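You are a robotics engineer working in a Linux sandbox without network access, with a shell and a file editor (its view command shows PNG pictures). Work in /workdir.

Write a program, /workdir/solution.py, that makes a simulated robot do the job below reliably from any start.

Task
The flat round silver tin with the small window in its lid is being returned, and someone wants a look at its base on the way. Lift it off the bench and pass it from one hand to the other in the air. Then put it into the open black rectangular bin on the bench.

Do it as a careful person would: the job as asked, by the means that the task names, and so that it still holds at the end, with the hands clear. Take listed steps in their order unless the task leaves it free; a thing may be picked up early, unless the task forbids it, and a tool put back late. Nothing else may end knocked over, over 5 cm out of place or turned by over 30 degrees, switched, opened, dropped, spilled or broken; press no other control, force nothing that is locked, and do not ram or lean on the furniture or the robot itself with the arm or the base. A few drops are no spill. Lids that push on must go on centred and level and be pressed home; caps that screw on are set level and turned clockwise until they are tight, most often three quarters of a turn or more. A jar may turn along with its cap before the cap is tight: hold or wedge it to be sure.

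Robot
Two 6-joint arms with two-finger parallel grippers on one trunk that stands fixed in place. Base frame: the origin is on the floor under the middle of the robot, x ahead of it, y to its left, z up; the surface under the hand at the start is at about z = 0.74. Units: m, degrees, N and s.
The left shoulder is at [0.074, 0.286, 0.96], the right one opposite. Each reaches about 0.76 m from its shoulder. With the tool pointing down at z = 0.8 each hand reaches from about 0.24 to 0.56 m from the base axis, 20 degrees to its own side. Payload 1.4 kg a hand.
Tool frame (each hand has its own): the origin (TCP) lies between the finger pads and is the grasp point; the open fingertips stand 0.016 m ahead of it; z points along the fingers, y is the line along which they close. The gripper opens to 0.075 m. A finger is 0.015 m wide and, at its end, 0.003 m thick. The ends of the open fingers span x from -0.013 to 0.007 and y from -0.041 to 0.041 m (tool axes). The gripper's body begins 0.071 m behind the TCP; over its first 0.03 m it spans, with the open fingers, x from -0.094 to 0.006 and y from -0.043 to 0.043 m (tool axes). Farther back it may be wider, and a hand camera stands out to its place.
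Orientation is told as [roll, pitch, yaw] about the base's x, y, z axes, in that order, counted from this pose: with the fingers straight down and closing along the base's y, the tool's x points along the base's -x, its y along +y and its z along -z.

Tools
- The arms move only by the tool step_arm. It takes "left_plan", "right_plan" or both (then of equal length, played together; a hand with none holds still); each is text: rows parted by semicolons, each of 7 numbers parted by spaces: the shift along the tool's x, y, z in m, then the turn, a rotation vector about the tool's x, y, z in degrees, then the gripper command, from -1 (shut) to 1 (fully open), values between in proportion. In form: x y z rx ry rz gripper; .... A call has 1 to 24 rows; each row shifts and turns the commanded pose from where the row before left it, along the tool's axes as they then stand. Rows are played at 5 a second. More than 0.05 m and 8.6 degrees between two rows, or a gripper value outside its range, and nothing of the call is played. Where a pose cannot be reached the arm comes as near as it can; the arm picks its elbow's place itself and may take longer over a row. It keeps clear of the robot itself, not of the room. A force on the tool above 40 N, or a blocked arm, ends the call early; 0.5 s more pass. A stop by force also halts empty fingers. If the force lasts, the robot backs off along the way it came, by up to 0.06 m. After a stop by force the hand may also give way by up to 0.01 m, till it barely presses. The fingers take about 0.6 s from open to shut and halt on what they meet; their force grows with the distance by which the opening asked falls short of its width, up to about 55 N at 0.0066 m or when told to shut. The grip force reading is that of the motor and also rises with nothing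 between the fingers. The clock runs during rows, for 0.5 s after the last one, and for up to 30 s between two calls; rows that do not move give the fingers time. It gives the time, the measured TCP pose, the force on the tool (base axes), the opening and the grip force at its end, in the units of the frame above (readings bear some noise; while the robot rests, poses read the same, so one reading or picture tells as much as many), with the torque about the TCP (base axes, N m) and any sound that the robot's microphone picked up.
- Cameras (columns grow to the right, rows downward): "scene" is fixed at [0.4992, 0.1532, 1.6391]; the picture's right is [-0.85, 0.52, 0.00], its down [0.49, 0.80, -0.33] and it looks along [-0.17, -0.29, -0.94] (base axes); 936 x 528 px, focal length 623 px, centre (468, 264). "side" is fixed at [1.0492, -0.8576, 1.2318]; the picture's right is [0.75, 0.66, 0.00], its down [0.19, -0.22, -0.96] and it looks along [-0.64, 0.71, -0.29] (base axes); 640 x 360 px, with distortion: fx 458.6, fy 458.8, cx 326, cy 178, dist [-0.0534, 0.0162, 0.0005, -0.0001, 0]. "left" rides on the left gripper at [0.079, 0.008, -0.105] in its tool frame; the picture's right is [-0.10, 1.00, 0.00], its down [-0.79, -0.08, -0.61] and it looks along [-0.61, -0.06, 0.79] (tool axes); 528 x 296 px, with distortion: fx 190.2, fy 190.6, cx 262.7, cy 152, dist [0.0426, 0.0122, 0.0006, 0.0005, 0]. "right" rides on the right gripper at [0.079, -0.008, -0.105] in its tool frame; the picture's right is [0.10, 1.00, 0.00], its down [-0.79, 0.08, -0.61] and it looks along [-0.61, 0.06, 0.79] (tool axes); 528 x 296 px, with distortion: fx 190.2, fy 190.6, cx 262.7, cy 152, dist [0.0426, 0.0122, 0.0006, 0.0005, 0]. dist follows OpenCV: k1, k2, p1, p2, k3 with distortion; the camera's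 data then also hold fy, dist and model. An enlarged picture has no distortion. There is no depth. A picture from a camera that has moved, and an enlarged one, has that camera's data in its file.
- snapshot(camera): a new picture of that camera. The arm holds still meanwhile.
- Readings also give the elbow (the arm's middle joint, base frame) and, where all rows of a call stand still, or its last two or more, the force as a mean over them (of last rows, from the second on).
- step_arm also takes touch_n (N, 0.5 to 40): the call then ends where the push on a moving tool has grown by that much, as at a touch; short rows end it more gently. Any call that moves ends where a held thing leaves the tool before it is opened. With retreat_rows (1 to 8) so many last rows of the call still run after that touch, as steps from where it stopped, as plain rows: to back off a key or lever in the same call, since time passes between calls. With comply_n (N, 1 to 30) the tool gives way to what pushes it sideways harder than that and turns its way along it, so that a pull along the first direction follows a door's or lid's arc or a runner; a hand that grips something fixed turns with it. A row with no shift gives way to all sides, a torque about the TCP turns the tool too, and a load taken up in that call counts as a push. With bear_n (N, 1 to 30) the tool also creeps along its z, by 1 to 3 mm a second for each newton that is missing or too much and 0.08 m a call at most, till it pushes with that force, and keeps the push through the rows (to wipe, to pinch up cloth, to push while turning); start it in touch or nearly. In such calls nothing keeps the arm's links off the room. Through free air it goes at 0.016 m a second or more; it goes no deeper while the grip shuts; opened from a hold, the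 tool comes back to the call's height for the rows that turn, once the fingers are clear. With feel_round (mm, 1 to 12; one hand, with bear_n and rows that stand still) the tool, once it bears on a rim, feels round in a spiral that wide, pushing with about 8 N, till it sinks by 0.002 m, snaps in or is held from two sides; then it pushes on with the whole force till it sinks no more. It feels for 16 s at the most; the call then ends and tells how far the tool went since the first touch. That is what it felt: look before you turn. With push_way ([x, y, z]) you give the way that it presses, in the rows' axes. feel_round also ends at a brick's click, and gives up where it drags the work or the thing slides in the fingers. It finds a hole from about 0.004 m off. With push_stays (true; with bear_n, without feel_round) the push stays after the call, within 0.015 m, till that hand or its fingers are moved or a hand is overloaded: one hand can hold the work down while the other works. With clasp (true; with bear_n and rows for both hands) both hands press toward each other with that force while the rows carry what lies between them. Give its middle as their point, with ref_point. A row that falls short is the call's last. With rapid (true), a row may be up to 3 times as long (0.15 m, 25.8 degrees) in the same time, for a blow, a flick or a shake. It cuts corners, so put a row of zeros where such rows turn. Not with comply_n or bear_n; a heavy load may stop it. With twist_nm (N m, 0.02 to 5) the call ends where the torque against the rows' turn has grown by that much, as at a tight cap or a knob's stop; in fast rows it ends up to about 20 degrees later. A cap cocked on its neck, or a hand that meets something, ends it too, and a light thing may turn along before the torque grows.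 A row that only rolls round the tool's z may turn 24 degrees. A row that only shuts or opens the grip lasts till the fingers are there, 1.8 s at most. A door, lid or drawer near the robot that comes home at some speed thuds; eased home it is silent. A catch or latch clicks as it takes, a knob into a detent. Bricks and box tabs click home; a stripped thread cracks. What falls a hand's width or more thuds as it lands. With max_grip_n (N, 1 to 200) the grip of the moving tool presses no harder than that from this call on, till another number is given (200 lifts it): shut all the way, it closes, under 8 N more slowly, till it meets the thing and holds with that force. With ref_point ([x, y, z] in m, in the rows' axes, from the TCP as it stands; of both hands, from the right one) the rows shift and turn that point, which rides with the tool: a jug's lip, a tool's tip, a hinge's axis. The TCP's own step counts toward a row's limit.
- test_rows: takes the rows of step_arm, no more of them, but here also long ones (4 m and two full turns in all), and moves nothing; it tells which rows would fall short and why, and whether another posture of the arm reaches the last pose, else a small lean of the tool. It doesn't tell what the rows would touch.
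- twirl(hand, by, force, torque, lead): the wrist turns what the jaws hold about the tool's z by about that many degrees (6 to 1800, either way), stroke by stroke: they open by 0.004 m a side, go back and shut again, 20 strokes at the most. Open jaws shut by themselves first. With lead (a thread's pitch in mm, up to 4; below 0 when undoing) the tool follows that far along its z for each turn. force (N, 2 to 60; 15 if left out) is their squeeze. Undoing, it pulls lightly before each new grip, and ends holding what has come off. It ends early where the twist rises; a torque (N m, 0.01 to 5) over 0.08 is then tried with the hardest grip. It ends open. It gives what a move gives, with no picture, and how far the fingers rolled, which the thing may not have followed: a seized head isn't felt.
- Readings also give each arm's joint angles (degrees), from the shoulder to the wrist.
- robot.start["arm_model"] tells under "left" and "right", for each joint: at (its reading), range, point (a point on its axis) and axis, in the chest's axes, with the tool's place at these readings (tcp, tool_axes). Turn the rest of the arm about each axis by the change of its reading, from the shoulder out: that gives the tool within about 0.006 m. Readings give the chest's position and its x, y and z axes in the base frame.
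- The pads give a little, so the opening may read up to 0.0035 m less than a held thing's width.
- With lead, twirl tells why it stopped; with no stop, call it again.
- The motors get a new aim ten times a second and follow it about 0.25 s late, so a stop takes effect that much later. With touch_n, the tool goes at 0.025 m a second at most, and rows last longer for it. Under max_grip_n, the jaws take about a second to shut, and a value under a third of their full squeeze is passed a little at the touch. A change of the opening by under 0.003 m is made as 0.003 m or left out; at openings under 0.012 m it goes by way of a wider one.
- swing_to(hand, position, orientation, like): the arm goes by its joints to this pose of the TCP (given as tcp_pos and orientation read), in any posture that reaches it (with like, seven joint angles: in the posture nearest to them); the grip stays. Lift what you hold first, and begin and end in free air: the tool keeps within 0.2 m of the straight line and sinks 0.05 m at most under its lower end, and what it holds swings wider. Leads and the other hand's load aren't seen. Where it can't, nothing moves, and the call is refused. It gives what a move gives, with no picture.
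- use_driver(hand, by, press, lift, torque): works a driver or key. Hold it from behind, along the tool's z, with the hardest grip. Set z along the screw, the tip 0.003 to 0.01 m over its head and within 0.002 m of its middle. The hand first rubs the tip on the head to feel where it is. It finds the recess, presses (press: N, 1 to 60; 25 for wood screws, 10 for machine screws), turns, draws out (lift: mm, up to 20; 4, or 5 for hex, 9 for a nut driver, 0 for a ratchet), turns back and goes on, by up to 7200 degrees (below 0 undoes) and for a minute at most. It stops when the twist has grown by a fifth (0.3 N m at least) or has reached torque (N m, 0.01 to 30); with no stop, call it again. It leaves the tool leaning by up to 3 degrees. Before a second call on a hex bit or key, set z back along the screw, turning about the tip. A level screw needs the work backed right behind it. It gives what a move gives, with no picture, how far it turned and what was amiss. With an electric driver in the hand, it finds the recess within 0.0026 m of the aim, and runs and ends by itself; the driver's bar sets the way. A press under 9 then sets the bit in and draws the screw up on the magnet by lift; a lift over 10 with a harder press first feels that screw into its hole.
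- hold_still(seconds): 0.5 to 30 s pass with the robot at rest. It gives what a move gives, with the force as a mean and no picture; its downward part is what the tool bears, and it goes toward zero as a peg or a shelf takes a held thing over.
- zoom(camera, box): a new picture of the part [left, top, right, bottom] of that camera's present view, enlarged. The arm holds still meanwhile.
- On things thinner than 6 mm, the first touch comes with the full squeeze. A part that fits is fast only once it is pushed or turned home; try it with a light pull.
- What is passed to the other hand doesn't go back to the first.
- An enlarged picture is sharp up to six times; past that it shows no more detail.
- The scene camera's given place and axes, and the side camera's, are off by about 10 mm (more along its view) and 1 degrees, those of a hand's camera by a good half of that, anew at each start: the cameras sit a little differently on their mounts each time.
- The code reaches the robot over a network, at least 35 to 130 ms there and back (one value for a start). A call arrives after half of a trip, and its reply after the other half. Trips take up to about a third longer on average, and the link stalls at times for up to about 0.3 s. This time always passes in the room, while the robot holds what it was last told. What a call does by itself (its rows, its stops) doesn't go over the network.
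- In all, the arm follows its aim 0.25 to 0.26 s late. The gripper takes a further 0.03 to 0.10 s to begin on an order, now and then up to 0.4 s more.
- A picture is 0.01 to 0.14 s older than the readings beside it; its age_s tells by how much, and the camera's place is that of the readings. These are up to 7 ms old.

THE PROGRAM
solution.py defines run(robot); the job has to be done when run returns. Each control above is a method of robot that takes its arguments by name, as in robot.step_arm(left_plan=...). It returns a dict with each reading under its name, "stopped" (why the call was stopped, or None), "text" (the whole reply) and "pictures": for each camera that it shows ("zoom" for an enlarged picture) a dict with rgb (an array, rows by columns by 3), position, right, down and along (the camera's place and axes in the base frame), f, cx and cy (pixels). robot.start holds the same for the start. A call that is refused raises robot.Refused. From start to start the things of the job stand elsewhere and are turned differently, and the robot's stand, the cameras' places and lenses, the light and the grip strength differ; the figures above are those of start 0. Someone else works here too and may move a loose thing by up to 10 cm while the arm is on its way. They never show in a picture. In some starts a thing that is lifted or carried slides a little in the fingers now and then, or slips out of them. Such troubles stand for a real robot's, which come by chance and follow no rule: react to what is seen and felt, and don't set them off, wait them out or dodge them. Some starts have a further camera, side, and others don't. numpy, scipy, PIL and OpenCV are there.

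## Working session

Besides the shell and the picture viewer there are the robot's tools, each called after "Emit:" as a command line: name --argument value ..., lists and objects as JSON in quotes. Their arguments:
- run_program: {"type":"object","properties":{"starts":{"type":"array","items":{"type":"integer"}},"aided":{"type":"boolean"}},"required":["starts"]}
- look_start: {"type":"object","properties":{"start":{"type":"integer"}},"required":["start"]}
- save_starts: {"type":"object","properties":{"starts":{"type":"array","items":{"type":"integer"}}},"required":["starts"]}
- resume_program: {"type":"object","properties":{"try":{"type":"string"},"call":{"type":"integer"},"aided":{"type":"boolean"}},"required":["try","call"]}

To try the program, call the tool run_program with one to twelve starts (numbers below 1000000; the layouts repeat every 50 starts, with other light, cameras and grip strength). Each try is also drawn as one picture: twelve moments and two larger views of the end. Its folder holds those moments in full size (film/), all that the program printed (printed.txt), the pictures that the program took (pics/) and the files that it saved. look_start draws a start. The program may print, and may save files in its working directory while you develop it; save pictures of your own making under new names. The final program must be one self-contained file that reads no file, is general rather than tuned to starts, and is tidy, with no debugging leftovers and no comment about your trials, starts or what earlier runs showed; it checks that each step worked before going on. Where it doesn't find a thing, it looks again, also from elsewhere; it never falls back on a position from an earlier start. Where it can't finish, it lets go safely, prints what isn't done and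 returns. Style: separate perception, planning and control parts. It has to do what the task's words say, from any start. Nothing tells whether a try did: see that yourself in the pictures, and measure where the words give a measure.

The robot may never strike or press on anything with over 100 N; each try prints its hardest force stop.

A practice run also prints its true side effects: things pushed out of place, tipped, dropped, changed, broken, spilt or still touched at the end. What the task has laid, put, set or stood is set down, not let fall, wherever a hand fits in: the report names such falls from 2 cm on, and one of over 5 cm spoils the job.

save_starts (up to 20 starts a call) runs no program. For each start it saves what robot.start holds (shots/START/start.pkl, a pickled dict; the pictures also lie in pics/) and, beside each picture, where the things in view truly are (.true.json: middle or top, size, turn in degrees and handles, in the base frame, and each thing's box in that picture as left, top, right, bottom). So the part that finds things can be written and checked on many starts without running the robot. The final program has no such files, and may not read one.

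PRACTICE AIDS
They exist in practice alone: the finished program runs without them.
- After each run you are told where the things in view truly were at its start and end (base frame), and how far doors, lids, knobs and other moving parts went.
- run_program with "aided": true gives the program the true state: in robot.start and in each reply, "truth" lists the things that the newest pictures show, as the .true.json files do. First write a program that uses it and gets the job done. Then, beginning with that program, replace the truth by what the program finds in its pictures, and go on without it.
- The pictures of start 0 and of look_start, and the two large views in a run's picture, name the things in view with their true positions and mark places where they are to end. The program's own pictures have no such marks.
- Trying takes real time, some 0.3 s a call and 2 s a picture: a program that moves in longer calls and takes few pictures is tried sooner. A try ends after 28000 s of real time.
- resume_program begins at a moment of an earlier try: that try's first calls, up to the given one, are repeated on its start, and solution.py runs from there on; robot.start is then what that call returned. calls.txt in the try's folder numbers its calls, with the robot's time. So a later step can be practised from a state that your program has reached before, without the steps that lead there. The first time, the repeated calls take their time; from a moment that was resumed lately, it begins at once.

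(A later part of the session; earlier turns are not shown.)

Emit:
run_program --starts '[900,902,903,905,906,907,909,910,911,913,914,915]'

```text
start 900: the program ran to its end; ended at 88 s after 65 calls; force stops 0; side effects: none; picture: runs/045_start900/film.png
truly, at the start (base frame, m): desiccant tin middle [0.361, -0.252, 0.752], turned -98.0 degrees; returns bin middle [0.542, 0.061, 0.775], turned -11.0 degrees; lithium cell middle [0.518, -0.37, 0.749], turned -83.0 degrees; lithium cell middle [0.562, -0.37, 0.749], turned -88.0 degrees; keystone jack middle [0.516, -0.47, 0.755], turned -98.0 degrees; lithium cell middle [0.606, -0.37, 0.749], turned -93.0 degrees; keystone jack middle [0.517, -0.501, 0.755], turned -107.0 degrees; keystone jack middle [0.568, -0.472, 0.755], turned -108.0 degrees; white test lead middle [0.501, 0.324, 0.743]; lithium cell middle [0.65, -0.37, 0.749], turned -98.0 degrees; keystone jack middle [0.521, -0.537, 0.755], turned -114.0 degrees; keystone jack middle [0.566, -0.505, 0.755], turned -97.0 degrees; jacks bin middle [0.565, -0.51, 0.762], turned -90.0 degrees
truly, at the end (base frame, m): desiccant tin middle [0.534, 0.03, 0.756], turned -46.0 degrees; returns bin middle [0.542, 0.061, 0.775], turned -11.0 degrees; white test lead middle [0.501, 0.324, 0.743]; lithium cell middle [0.518, -0.37, 0.749], turned -83.0 degrees; keystone jack middle [0.516, -0.47, 0.755], turned -98.0 degrees; lithium cell middle [0.562, -0.37, 0.749], turned -88.0 degrees; green test lead middle [0.571, 0.324, 0.743]; keystone jack middle [0.517, -0.501, 0.755], turned -107.0 degrees; keystone jack middle [0.568, -0.472, 0.755], turned -108.0 degrees; keystone jack middle [0.521, -0.537, 0.755], turned -114.0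 degrees; lithium cell middle [0.606, -0.37, 0.749], turned -93.0 degrees; keystone jack middle [0.566, -0.505, 0.755], turned -97.0 degrees; jacks bin middle [0.565, -0.51, 0.762], turned -90.0 degrees; keystone jack middle [0.57, -0.541, 0.755], turned -65.0 degrees; lithium cell middle [0.65, -0.37, 0.749], turned -98.0 degrees; cable tester test button middle [0.67, 0.43, 0.78], slid to -0.0 (shut 0.0, open 0.003)
truly, parts that move: insert press power switch turns from -24 (shut) to 24 (open) degrees: -24 at the start, -24 to -24 on the way, -24 at the end; insert press handle slides from 0 (shut) to 62 (open) mm: -0 at the start, -0 to -0 on the way, -0 at the end; cable tester test button slides from 0 (shut) to 3 (open) mm: -0 at the start, -0 to -0 on the way, -0 at the end; cable tester power switch turns from -24 (shut) to 24 (open) degrees: -24 at the start, -24 to -24 on the way, -24 at the end
Done: the tin was passed from hand to hand and lies in the bin.

start 902: the program ran to its end; ended at 97 s after 71 calls; force stops 0; side effects: none; picture: runs/045_start902/film.png
truly, at the start (base frame, m): desiccant tin middle [0.412, -0.2, 0.752], turned 130.0 degrees; returns bin middle [0.446, 0.025, 0.775], turned 55.0 degrees; lithium cell middle [0.568, -0.37, 0.749], turned -83.0 degrees; lithium cell middle [0.612, -0.37, 0.749], turned -88.0 degrees; keystone jack middle [0.566, -0.47, 0.755], turned -98.0 degrees; keystone jack middle [0.567, -0.501, 0.755], turned -107.0 degrees; lithium cell middle [0.656, -0.37, 0.749], turned -93.0 degrees
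truly, at the end (base frame, m): desiccant tin middle [0.484, 0.001, 0.756], turned -90.0 degrees; returns bin middle [0.446, 0.025, 0.775], turned 55.0 degrees; white test lead middle [0.551, 0.324, 0.743]; lithium cell middle [0.568, -0.37, 0.749], turned -83.0 degrees; white lead second plug middle [0.532, 0.473, 0.746], turned 0.0 degrees; keystone jack middle [0.566, -0.47, 0.755], turned -98.0 degrees; white lead first plug middle [0.572, 0.448, 0.746], turned 0.0 degrees; lithium cell middle [0.612, -0.37, 0.749], turned -88.0 degrees; keystone jack middle [0.567, -0.501, 0.755], turned -107.0 degrees; green test lead middle [0.621, 0.324, 0.743]; green lead second plug middle [0.602, 0.473, 0.746], turned 0.0 degrees; keystone jack middle [0.571, -0.537, 0.755], turned -114.0 degrees; keystone jack middle [0.618, -0.472, 0.755], turned -108.0 degrees; lithium cell middle [0.656, -0.37, 0.749], turned -93.0 degrees; keystone jack middle [0.616, -0.505, 0.755], turned -97.0 degrees; jacks bin middle [0.615, -0.51, 0.762], turned -90.0 degrees
truly, parts that move: insert press power switch turns from -24 (shut) to 24 (open) degrees: -24 at the start, -24 to -24 on the way, -24 at the end; insert press handle slides from 0 (shut) to 62 (open) mm: -0 at the start, -0 to -0 on the way, -0 at the end
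Setback: the tin slipped out of the right hand.
Done: the tin was passed from hand to hand and lies in the bin.

start 903: the program ran to its end; ended at 95 s after 73 calls; force stops 0; side effects: none; picture: runs/045_start903/film.png
truly, at the start (base frame, m): desiccant tin middle [0.678, -0.264, 0.752], turned -30.0 degrees; returns bin middle [0.571, -0.037, 0.775], turned 13.0 degrees; lithium cell middle [0.568, -0.37, 0.749], turned -83.0 degrees; lithium cell middle [0.612, -0.37, 0.749], turned -88.0 degrees; keystone jack middle [0.566, -0.47, 0.755], turned -98.0 degrees; keystone jack middle [0.567, -0.501, 0.755], turned -107.0 degrees
truly, at the end (base frame, m): desiccant tin middle [0.567, -0.052, 0.756], turned 116.0 degrees; returns bin middle [0.571, -0.037, 0.775], turned 13.0 degrees; white test lead middle [0.551, 0.324, 0.743]; lithium cell middle [0.568, -0.37, 0.749], turned -83.0 degrees; keystone jack middle [0.566, -0.47, 0.755], turned -98.0 degrees; lithium cell middle [0.612, -0.37, 0.749], turned -88.0 degrees; keystone jack middle [0.567, -0.501, 0.755], turned -107.0 degrees; green test lead middle [0.621, 0.324, 0.743]; keystone jack middle [0.571, -0.537, 0.755], turned -114.0 degrees; keystone jack middle [0.618, -0.472, 0.755], turned -108.0 degrees; lithium cell middle [0.656, -0.37, 0.749], turned -93.0 degrees; keystone jack middle [0.616, -0.505, 0.755], turned -97.0 degrees; jacks bin middle [0.615, -0.51, 0.762], turned -90.0 degrees; green lead first plug middle [0.642, 0.448, 0.746], turned 0.0 degrees; keystone jack middle [0.62, -0.541, 0.755], turned -65.0 degrees; lithium cell middle [0.7, -0.37, 0.749], turned -98.0 degrees
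truly, parts that move: cell tester test button slides from 0 (shut) to 3 (open) mm: -0 at the start, -0 to -0 on the way, -0 at the end; insert press power switch turns from -24 (shut) to 24 (open) degrees: -24 at the start, -24 to -24 on the way, -24 at the end; insert press handle slides from 0 (shut) to 62 (open) mm: -0 at the start, -0 to -0 on the way, -0 at the end; cable tester test button slides from 0 (shut) to 3 (open) mm: -0 at the start, -0 to -0 on the way, -0 at the end
Done: the tin was passed from hand to hand and lies in the bin.

start 905: the program ran to its end; ended at 86 s after 65 calls; force stops 0; side effects: none; picture: runs/045_start905/film.png
truly, at the start (base frame, m): desiccant tin middle [0.691, -0.159, 0.752], turned -42.0 degrees; returns bin middle [0.601, 0.084, 0.775], turned -180.0 degrees; lithium cell middle [0.568, -0.32, 0.749], turned -83.0 degrees; white test lead middle [0.551, 0.374, 0.743]; lithium cell middle [0.612, -0.32, 0.749], turned -88.0 degrees; keystone jack middle [0.566, -0.42, 0.755], turned -98.0 degrees
truly, at the end (base frame, m): desiccant tin middle [0.591, 0.039, 0.756], turned 47.0 degrees; returns bin middle [0.601, 0.084, 0.775], turned -180.0 degrees; white test lead middle [0.551, 0.374, 0.743]; lithium cell middle [0.568, -0.32, 0.749], turned -83.0 degrees; keystone jack middle [0.566, -0.42, 0.755], turned -98.0 degrees; keystone jack middle [0.567, -0.451, 0.755], turned -107.0 degrees; lithium cell middle [0.612, -0.32, 0.749], turned -88.0 degrees; keystone jack middle [0.571, -0.487, 0.755], turned -114.0 degrees; white lead second plug middle [0.532, 0.523, 0.746], turned 0.0 degrees; keystone jack middle [0.618, -0.422, 0.755], turned -108.0 degrees; white lead first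 plug middle [0.572, 0.498, 0.746], turned 0.0 degrees; green test lead middle [0.621, 0.374, 0.743]; keystone jack middle [0.616, -0.455, 0.755], turned -97.0 degrees; jacks bin middle [0.615, -0.46, 0.762], turned -90.0 degrees; lithium cell middle [0.656, -0.32, 0.749], turned -93.0 degrees; keystone jack middle [0.62, -0.491, 0.755], turned -65.0 degrees
truly, parts that move: insert press power switch turns from -24 (shut) to 24 (open) degrees: -24 at the start, -24 to -24 on the way, -24 at the end; cell tester test button slides from 0 (shut) to 3 (open) mm: -0 at the start, -0 to -0 on the way, -0 at the end; insert press handle slides from 0 (shut) to 62 (open) mm: -0 at the start, -0 to -0 on the way, -0 at the end
Done: the tin was passed from hand to hand and lies in the bin.

start 906: the program ran to its end; ended at 84 s after 64 calls; force stops 0; side effects: none; picture: runs/045_start906/film.png
truly, at the start (base frame, m): desiccant tin middle [0.445, -0.19, 0.752], turned -87.0 degrees; returns bin middle [0.471, 0.028, 0.775], turned 109.0 degrees; lithium cell middle [0.568, -0.37, 0.749], turned -83.0 degrees; lithium cell middle [0.612, -0.37, 0.749], turned -88.0 degrees; keystone jack middle [0.566, -0.47, 0.755], turned -98.0 degrees; keystone jack middle [0.567, -0.501, 0.755], turned -107.0 degrees; lithium cell middle [0.656, -0.37, 0.749], turned -93.0 degrees; keystone jack middle [0.618, -0.472, 0.755], turned -108.0 degrees; keystone jack middle [0.571, -0.537, 0.755], turned -114.0 degrees; keystone jack middle [0.616, -0.505, 0.755], turned -97.0 degrees
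truly, at the end (base frame, m): desiccant tin middle [0.446, 0.003, 0.756], turned -35.0 degrees; returns bin middle [0.471, 0.028, 0.775], turned 109.0 degrees; white test lead middle [0.551, 0.324, 0.743]; lithium cell middle [0.568, -0.37, 0.749], turned -83.0 degrees; keystone jack middle [0.566, -0.47, 0.755], turned -98.0 degrees; lithium cell middle [0.612, -0.37, 0.749], turned -88.0 degrees; keystone jack middle [0.567, -0.501, 0.755], turned -107.0 degrees; green test lead middle [0.621, 0.324, 0.743]; keystone jack middle [0.571, -0.537, 0.755], turned -114.0 degrees; keystone jack middle [0.618, -0.472, 0.755], turned -108.0 degrees; lithium cell middle [0.656, -0.37, 0.749], turned -93.0 degrees; keystone jack middle [0.616, -0.505, 0.755], turned -97.0 degrees; jacks bin middle [0.615, -0.51, 0.762], turned -90.0 degrees; green lead first plug middle [0.642, 0.448, 0.746], turned 0.0 degrees; keystone jack middle [0.62, -0.541, 0.755], turned -65.0 degrees; lithium cell middle [0.7, -0.37, 0.749], turned -98.0 degrees
truly, parts that move: insert press power switch turns from -24 (shut) to 24 (open) degrees: -24 at the start, -24 to -24 on the way, -24 at the end; insert press handle slides from 0 (shut) to 62 (open) mm: -0 at the start, -0 to -0 on the way, -0 at the end
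Done: the tin was passed from hand to hand and lies in the bin.

start 907: the program ran to its end; ended at 87 s after 62 calls; force stops 0; side effects: none; picture: runs/045_start907/film.png
truly, at the start (base frame, m): desiccant tin middle [0.551, -0.213, 0.752], turned 6.0 degrees; returns bin middle [0.479, 0.161, 0.775], turned -96.0 degrees; keystone jack middle [0.567, -0.451, 0.755], turned -107.0 degrees; keystone jack middle [0.571, -0.487, 0.755], turned -114.0 degrees; keystone jack middle [0.566, -0.42, 0.755], turned -98.0 degrees
truly, at the end (base frame, m): desiccant tin middle [0.525, 0.157, 0.756], turned -177.0 degrees; returns bin middle [0.479, 0.161, 0.775], turned -96.0 degrees; white test lead middle [0.551, 0.374, 0.743]; lithium cell middle [0.568, -0.32, 0.749], turned -83.0 degrees; keystone jack middle [0.566, -0.42, 0.755], turned -98.0 degrees; keystone jack middle [0.567, -0.451, 0.755], turned -107.0 degrees; keystone jack middle [0.571, -0.487, 0.755], turned -114.0 degrees; lithium cell middle [0.612, -0.32, 0.749], turned -88.0 degrees; white lead first plug middle [0.572, 0.498, 0.746], turned 0.0 degrees; green test lead middle [0.621, 0.374, 0.743]; keystone jack middle [0.618, -0.422, 0.755], turned -108.0 degrees; keystone jack middle [0.616, -0.455, 0.755], turned -97.0 degrees; jacks bin middle [0.615, -0.46, 0.762], turned -90.0 degrees; keystone jack middle [0.62, -0.491, 0.755], turned -65.0 degrees; lithium cell middle [0.656, -0.32, 0.749], turned -93.0 degrees; green lead second plug middle [0.602, 0.523, 0.746], turned 0.0 degrees
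truly, parts that move: cell tester test button slides from 0 (shut) to 3 (open) mm: -0 at the start, -0 to -0 on the way, -0 at the end; insert press power switch turns from -24 (shut) to 24 (open) degrees: -24 at the start, -24 to -24 on the way, -24 at the end; insert press handle slides from 0 (shut) to 62 (open) mm: -0 at the start, -0 to -0 on the way, -0 at the end
Done: the tin was passed from hand to hand and lies in the bin.

start 909: the program ran to its end; ended at 85 s after 63 calls; force stops 0; side effects: none; picture: runs/045_start909/film.png
truly, at the start (base frame, m): desiccant tin middle [0.601, 0.017, 0.752], turned 25.0 degrees; returns bin middle [0.416, 0.194, 0.775], turned 86.0 degrees; lithium cell middle [0.568, -0.27, 0.749], turned -83.0 degrees
truly, at the end (base frame, m): desiccant tin middle [0.441, 0.185, 0.756], turned 178.0 degrees; returns bin middle [0.416, 0.194, 0.775], turned 86.0 degrees; keystone jack middle [0.566, -0.37, 0.755], turned -98.0 degrees; keystone jack middle [0.567, -0.401, 0.755], turned -107.0 degrees; lithium cell middle [0.568, -0.27, 0.749], turned -83.0 degrees; white test lead middle [0.551, 0.424, 0.743]; keystone jack middle [0.571, -0.437, 0.755], turned -114.0 degrees; keystone jack middle [0.618, -0.372, 0.755], turned -108.0 degrees; lithium cell middle [0.612, -0.27, 0.749], turned -88.0 degrees; keystone jack middle [0.616, -0.405, 0.755], turned -97.0 degrees; jacks bin middle [0.615, -0.41, 0.762], turned -90.0 degrees; keystone jack middle [0.62, -0.441, 0.755], turned -65.0 degrees; green test lead middle [0.621, 0.424, 0.743]; white lead second plug middle [0.532, 0.573, 0.746], turned 0.0 degrees; lithium cell middle [0.656, -0.27, 0.749], turned -93.0 degrees; white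 lead first plug middle [0.572, 0.548, 0.746], turned 0.0 degrees
truly, parts that move: insert press power switch turns from -24 (shut) to 24 (open) degrees: -24 at the start, -24 to -24 on the way, -24 at the end; insert press handle slides from 0 (shut) to 62 (open) mm: -0 at the start, -0 to -0 on the way, -0 at the end; cell tester test button slides from 0 (shut) to 3 (open) mm: -0 at the start, -0 to -0 on the way, -0 at the end
Done: the tin was passed from hand to hand and lies in the bin.

start 910: the program ran to its end; ended at 84 s after 60 calls; force stops 0; side effects: none; picture: runs/045_start910/film.png
truly, at the start (base frame, m): desiccant tin middle [0.714, -0.109, 0.752], turned -99.0 degrees; returns bin middle [0.489, 0.084, 0.775], turned -61.0 degrees; keystone jack middle [0.617, -0.451, 0.755], turned -107.0 degrees; keystone jack middle [0.616, -0.42, 0.755], turned -98.0 degrees; keystone jack middle [0.621, -0.487, 0.755], turned -114.0 degrees
truly, at the end (base frame, m): desiccant tin middle [0.54, 0.085, 0.756], turned 59.0 degrees; returns bin middle [0.489, 0.084, 0.775], turned -61.0 degrees; white test lead middle [0.601, 0.374, 0.743]; lithium cell middle [0.618, -0.32, 0.749], turned -83.0 degrees; keystone jack middle [0.616, -0.42, 0.755], turned -98.0 degrees; keystone jack middle [0.617, -0.451, 0.755], turned -107.0 degrees; white lead second plug middle [0.582, 0.523, 0.746], turned 0.0 degrees; keystone jack middle [0.621, -0.487, 0.755], turned -114.0 degrees; lithium cell middle [0.662, -0.32, 0.749], turned -88.0 degrees; white lead first plug middle [0.622, 0.498, 0.746], turned 0.0 degrees; keystone jack middle [0.668, -0.422, 0.755], turned -108.0 degrees; green test lead middle [0.671, 0.374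, 0.743]; keystone jack middle [0.666, -0.454, 0.755], turned -97.0 degrees; jacks bin middle [0.665, -0.46, 0.762], turned -90.0 degrees; keystone jack middle [0.67, -0.491, 0.755], turned -65.0 degrees; lithium cell middle [0.706, -0.32, 0.749], turned -93.0 degrees
truly, parts that move: insert press power switch turns from -24 (shut) to 24 (open) degrees: -24 at the start, -24 to -24 on the way, -24 at the end; cell tester test button slides from 0 (shut) to 3 (open) mm: -0 at the start, -0 to -0 on the way, -0 at the end; insert press handle slides from 0 (shut) to 62 (open) mm: -0 at the start, -0 to -0 on the way, -0 at the end
Done: the tin was passed from hand to hand and lies in the bin.

start 911: the program ran to its end; ended at 83 s after 60 calls; force stops 0; side effects: none; picture: runs/045_start911/film.png
truly, at the start (base frame, m): desiccant tin middle [0.588, -0.224, 0.752], turned -95.0 degrees; returns bin middle [0.432, 0.212, 0.775], turned 174.0 degrees; keystone jack middle [0.567, -0.451, 0.755], turned -107.0 degrees; keystone jack middle [0.566, -0.42, 0.755], turned -98.0 degrees; keystone jack middle [0.571, -0.487, 0.755], turned -114.0 degrees; lithium cell middle [0.568, -0.32, 0.749], turned -83.0 degrees; keystone jack middle [0.616, -0.455, 0.755], turned -97.0 degrees; jacks bin middle [0.615, -0.46, 0.762], turned -90.0 degrees; keystone jack middle [0.618, -0.422, 0.755], turned -108.0 degrees; keystone jack middle [0.62, -0.491, 0.755], turned -65.0 degrees
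truly, at the end (base frame, m): desiccant tin middle [0.437, 0.164, 0.756], turned 13.0 degrees; returns bin middle [0.432, 0.212, 0.775], turned 174.0 degrees; white test lead middle [0.551, 0.374, 0.743]; lithium cell middle [0.568, -0.32, 0.749], turned -83.0 degrees; keystone jack middle [0.566, -0.42, 0.755], turned -98.0 degrees; keystone jack middle [0.567, -0.451, 0.755], turned -107.0 degrees; lithium cell middle [0.612, -0.32, 0.749], turned -88.0 degrees; keystone jack middle [0.571, -0.487, 0.755], turned -114.0 degrees; white lead second plug middle [0.532, 0.523, 0.746], turned 0.0 degrees; keystone jack middle [0.618, -0.422, 0.755], turned -108.0 degrees; white lead first plug middle [0.572, 0.498, 0.746], turned 0.0 degrees; green test lead middle [0.621, 0.374, 0.743]; keystone jack middle [0.616, -0.455, 0.755], turned -97.0 degrees; jacks bin middle [0.615, -0.46, 0.762], turned -90.0 degrees; lithium cell middle [0.656, -0.32, 0.749], turned -93.0 degrees; keystone jack middle [0.62, -0.491, 0.755], turned -65.0 degrees
truly, parts that move: cell tester test button slides from 0 (shut) to 3 (open) mm: -0 at the start, -0 to -0 on the way, -0 at the end; insert press power switch turns from -24 (shut) to 24 (open) degrees: -24 at the start, -24 to -24 on the way, -24 at the end; insert press handle slides from 0 (shut) to 62 (open) mm: -0 at the start, -0 to -0 on the way, -0 at the end; white lead second plug latch tab turns from 0 (shut) to 7 (open) degrees: -0 at the start, -0 to -0 on the way, -0 at the end
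Done: the tin was passed from hand to hand and lies in the bin.

start 913: the program ran to its end; ended at 146 s after 106 calls; force stops 0; side effects: none; picture: runs/045_start913/film.png
truly, at the start (base frame, m): desiccant tin middle [0.593, -0.063, 0.752], turned 125.0 degrees; returns bin middle [0.536, 0.09, 0.775], turned -103.0 degrees; white test lead middle [0.551, 0.324, 0.743]
truly, at the end (base frame, m): desiccant tin middle [0.539, 0.086, 0.756], turned 170.0 degrees; returns bin middle [0.536, 0.09, 0.775], turned -103.0 degrees; white test lead middle [0.551, 0.324, 0.743]; lithium cell middle [0.568, -0.37, 0.749], turned -83.0 degrees; white lead second plug middle [0.532, 0.473, 0.746], turned 0.0 degrees; keystone jack middle [0.566, -0.47, 0.755], turned -98.0 degrees; white lead first plug middle [0.572, 0.448, 0.746], turned 0.0 degrees; lithium cell middle [0.612, -0.37, 0.749], turned -88.0 degrees; keystone jack middle [0.567, -0.501, 0.755], turned -107.0 degrees; green test lead middle [0.621, 0.324, 0.743]; green lead second plug middle [0.602, 0.473, 0.746], turned 0.0 degrees; keystone jack middle [0.571, -0.537, 0.755], turned -114.0 degrees; keystone jack middle [0.618, -0.472, 0.755], turned -108.0 degrees; lithium cell middle [0.656, -0.37, 0.749], turned -93.0 degrees; keystone jack middle [0.616, -0.504, 0.755], turned -97.0 degrees; jacks bin middle [0.615, -0.51, 0.762], turned -90.0 degrees
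truly, parts that move: insert press power switch turns from -24 (shut) to 24 (open) degrees: -24 at the start, -24 to -24 on the way, -24 at the end; insert press handle slides from 0 (shut) to 62 (open) mm: -0 at the start, -0 to -0 on the way, -0 at the end; cell tester test button slides from 0 (shut) to 3 (open) mm: -0 at the start, -0 to -0 on the way, -0 at the end; cable tester test button slides from 0 (shut) to 3 (open) mm: -0 at the start, -0 to -0 on the way, -0 at the end
Setback: the tin has moved.
Setback: the tin slipped out of the left hand.
Setback: the tin slipped out of the left hand.
Done: the tin was passed from hand to hand and lies in the bin.

start 914: the program ran to its end; ended at 83 s after 58 calls; force stops 0; side effects: none; picture: runs/045_start914/film.png
truly, at the start (base frame, m): desiccant tin middle [0.618, -0.155, 0.752], turned 98.0 degrees; returns bin middle [0.453, 0.071, 0.775], turned 79.0 degrees; lithium cell middle [0.568, -0.32, 0.749], turned -83.0 degrees; lithium cell middle [0.612, -0.32, 0.749], turned -88.0 degrees
truly, at the end (base frame, m): desiccant tin middle [0.515, 0.062, 0.756], turned -117.0 degrees; returns bin middle [0.453, 0.071, 0.775], turned 79.0 degrees; white test lead middle [0.551, 0.374, 0.743]; lithium cell middle [0.568, -0.32, 0.749], turned -83.0 degrees; keystone jack middle [0.566, -0.42, 0.755], turned -98.0 degrees; lithium cell middle [0.612, -0.32, 0.749], turned -88.0 degrees; keystone jack middle [0.571, -0.487, 0.755], turned -114.0 degrees; white lead first plug middle [0.572, 0.498, 0.746], turned 0.0 degrees; keystone jack middle [0.618, -0.422, 0.755], turned -108.0 degrees; green test lead middle [0.621, 0.374, 0.743]; keystone jack middle [0.616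, -0.455, 0.755], turned -97.0 degrees; jacks bin middle [0.615, -0.46, 0.762], turned -90.0 degrees; lithium cell middle [0.656, -0.32, 0.749], turned -93.0 degrees; keystone jack middle [0.62, -0.491, 0.755], turned -65.0 degrees; green lead second plug middle [0.602, 0.523, 0.746], turned 0.0 degrees; green lead first plug middle [0.642, 0.498, 0.746], turned 0.0 degrees
truly, parts that move: insert press power switch turns from -24 (shut) to 24 (open) degrees: -24 at the start, -24 to -24 on the way, -24 at the end; cell tester test button slides from 0 (shut) to 3 (open) mm: -0 at the start, -0 to -0 on the way, -0 at the end; insert press handle slides from 0 (shut) to 62 (open) mm: -0 at the start, -0 to -0 on the way, -0 at the end
Done: the tin was passed from hand to hand and lies in the bin.

start 915: the program ran to its end; ended at 83 s after 63 calls; force stops 0; side effects: none; picture: runs/045_start915/film.png
truly, at the start (base frame, m): desiccant tin middle [0.644, -0.152, 0.752], turned -53.0 degrees; returns bin middle [0.555, 0.098, 0.775], turned 101.0 degrees; keystone jack middle [0.621, -0.437, 0.755], turned -114.0 degrees; keystone jack middle [0.617, -0.401, 0.755], turned -107.0 degrees
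truly, at the end (base frame, m): desiccant tin middle [0.594, 0.094, 0.756], turned 115.0 degrees; returns bin middle [0.555, 0.098, 0.775], turned 101.0 degrees; keystone jack middle [0.616, -0.37, 0.755], turned -98.0 degrees; keystone jack middle [0.617, -0.401, 0.755], turned -107.0 degrees; lithium cell middle [0.618, -0.27, 0.749], turned -83.0 degrees; white test lead middle [0.601, 0.424, 0.743]; keystone jack middle [0.621, -0.437, 0.755], turned -114.0 degrees; keystone jack middle [0.668, -0.372, 0.755], turned -108.0 degrees; lithium cell middle [0.662, -0.27, 0.749], turned -88.0 degrees; keystone jack middle [0.666, -0.404, 0.755], turned -97.0 degrees; jacks bin middle [0.665, -0.41, 0.762], turned -90.0 degrees; keystone jack middle [0.67, -0.441, 0.755], turned -65.0 degrees; green test lead middle [0.671, 0.424, 0.743]; white lead first plug middle [0.622, 0.548, 0.746], turned 0.0 degrees; lithium cell middle [0.706, -0.27, 0.749], turned -93.0 degrees
truly, parts that move: cell tester test button slides from 0 (shut) to 3 (open) mm: -0 at the start, -0 to -0 on the way, -0 at the end; insert press power switch turns from -24 (shut) to 24 (open) degrees: -24 at the start, -24 to -24 on the way, -24 at the end; insert press handle slides from 0 (shut) to 62 (open) mm: -0 at the start, -0 to -0 on the way, -0 at the end
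Done: the tin was passed from hand to hand and lies in the bin.
```

View /workdir/runs/045_start913/film.png

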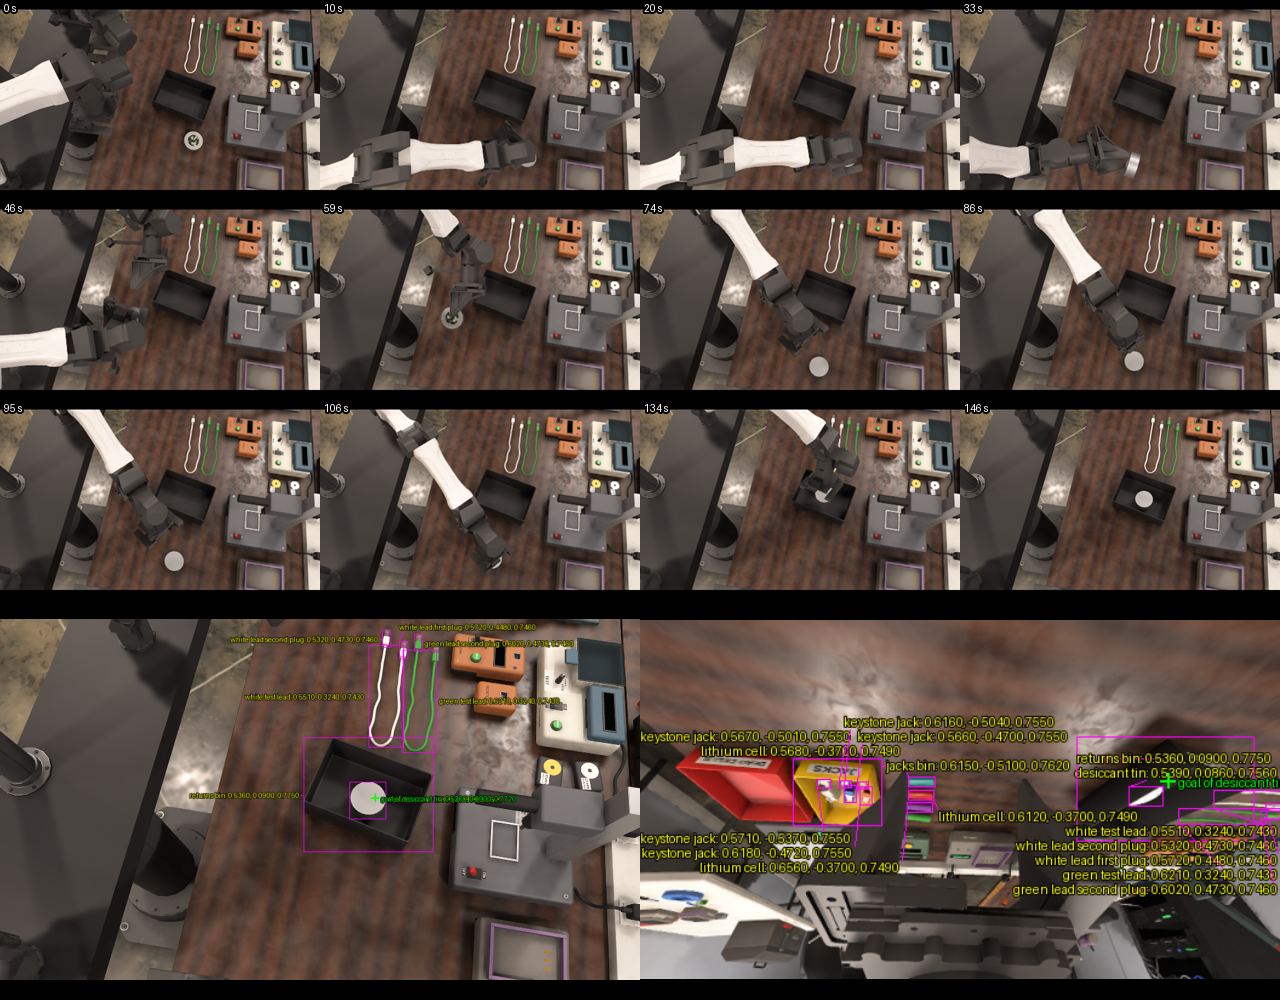

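```bash
cd /workdir && cmp solution.py final_v3.py && echo same && wc -l solution.py && ls runs | tail -30 && cat runs/045_start913/printed.txt | head -60
```

```text
same
1450 solution.py
038_start808
038_start812
038_start816
038_start823
038_start827
038_start832
038_start836
038_start840
038_start844
038_start849
039_start816
039_start827
040_start816
041_start816
042_start816
043_start816
044_start816
044_start866
045_start900
045_start902
045_start903
045_start905
045_start906
045_start907
045_start909
045_start910
045_start911
045_start913
045_start914
045_start915
Setback: the tin has moved.
Setback: the tin slipped out of the left hand.
Setback: the tin slipped out of the left hand.
Done: the tin was passed from hand to hand and lies in the bin.
```

```bash
cd /workdir && ls runs/045_start913 runs/045_start913/pics runs/045_start913/film && cut -c1-260 runs/045_start913/calls.txt
```

```text
runs/045_start913:
calls.txt
film
film.png
pics
printed.txt
solution.py

runs/045_start913/film:
00_0s.png
01_10s.png
02_20s.png
03_33s.png
04_46s.png
05_59s.png
06_74s.png
07_86s.png
08_95s.png
09_106s.png
10_134s.png
11_146s.png

runs/045_start913/pics:
000_left.json
000_left.png
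000_right.json
000_right.png
000_scene.json
000_scene.png
000_side.json
000_side.png
003_scene.json
003_scene.png
005_right.json
005_right.png
011_right.json
011_right.png
015_scene.json
015_scene.png
017_right.json
017_right.png
020_right.json
020_right.png
022_right.json
022_right.png
029_right.json
029_right.png
037_right.json
037_right.png
040_left.json
040_left.png
044_left.json
044_left.png
046_left.json
046_left.png
048_left.json
048_left.png
057_left.json
057_left.png
061_scene.json
061_scene.png
063_left.json
063_left.png
067_left.json
067_left.png
069_left.json
069_left.png
079_scene.json
079_scene.png
081_left.json
081_left.png
085_left.json
085_left.png
089_left.json
089_left.png
093_left.json
093_left.png
100_left.json
100_left.png
102_left.json
102_left.png
105_left.json
105_left.png
110_left.json
110_left.png
112_left.json
112_left.png
114_left.json
114_left.png
125_left.json
125_left.png
1 2.4 s step_arm
2 4.3 s step_arm
3 4.4 s snapshot
4 7.5 s step_arm
5 7.5 s snapshot
6 9.2 s step_arm
7 10.0 s step_arm
8 10.8 s step_arm
9 11.5 s step_arm
10 11.6 s snapshot
11 13.0 s step_arm
12 15.3 s step_arm
13 15.4 s snapshot
14 18.7 s step_arm
15 18.8 s snapshot
16 20.5 s step_arm
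17 20.6 s snapshot
18 21.6 s hold_still
19 21.7 s snapshot
20 23.3 s step_arm
21 24.4 s step_arm
22 25.5 s hold_still
23 26.7 s step_arm
24 28.2 s step_arm
25 28.3 s snapshot
26 29.4 s step_arm
27 33.2 s step_arm
28 35.8 s hold_still
29 36.8 s hold_still
30 40.0 s step_arm
31 40.0 s snapshot
32 41.4 s hold_still
33 43.8 s step_arm
34 43.8 s snapshot
35 45.8 s step_arm
36 47.0 s step_arm
37 47.0 s snapshot
38 48.5 s step_arm
39 48.5 s snapshot
40 49.7 s step_arm
41 49.7 s snapshot
42 52.6 s step_arm
43 53.6 s hold_still
44 54.6 s step_arm
45 56.0 s step_arm
46 59.0 s step_arm
47 60.1 s hold_still
48 60.1 s snapshot
49 65.2 s step_arm
50 68.0 s step_arm
51 68.1 s snapshot
52 72.7 s step_arm
53 72.8 s snapshot
54 74.4 s step_arm
55 75.6 s step_arm
56 75.6 s snapshot
57 76.7 s hold_still
58 76.8 s snapshot
59 78.6 s step_arm
60 79.8 s step_arm
61 80.8 s hold_still
62 82.2 s step_arm
63 84.8 s step_arm
64 85.7 s step_arm
65 89.1 s step_arm
66 89.1 s snapshot
67 93.9 s step_arm
68 93.9 s snapshot
69 95.5 s step_arm
70 96.8 s step_arm
71 96.9 s snapshot
72 98.0 s hold_still
73 98.7 s step_arm
74 99.5 s step_arm
75 99.6 s snapshot
76 100.7 s hold_still
77 101.4 s step_arm
78 101.5 s snapshot
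79 103.1 s step_arm
80 104.3 s step_arm
81 105.3 s hold_still
82 106.5 s step_arm
83 108.1 s step_arm
84 108.1 s snapshot
85 109.1 s step_arm
86 109.2 s snapshot
87 117.0 s step_arm
88 117.0 s snapshot
89 125.9 s step_arm
90 126.8 s step_arm
91 127.6 s step_arm
92 127.7 s snapshot
93 129.1 s step_arm
94 129.2 s snapshot
95 130.6 s step_arm
96 130.7 s snapshot
97 132.1 s step_arm
98 133.7 s step_arm
99 134.4 s step_arm
100 136.2 s step_arm
101 137.0 s step_arm
102 137.9 s step_arm
103 139.9 s step_arm
104 141.7 s step_arm
105 141.7 s snapshot
106 146.2 s step_arm
```

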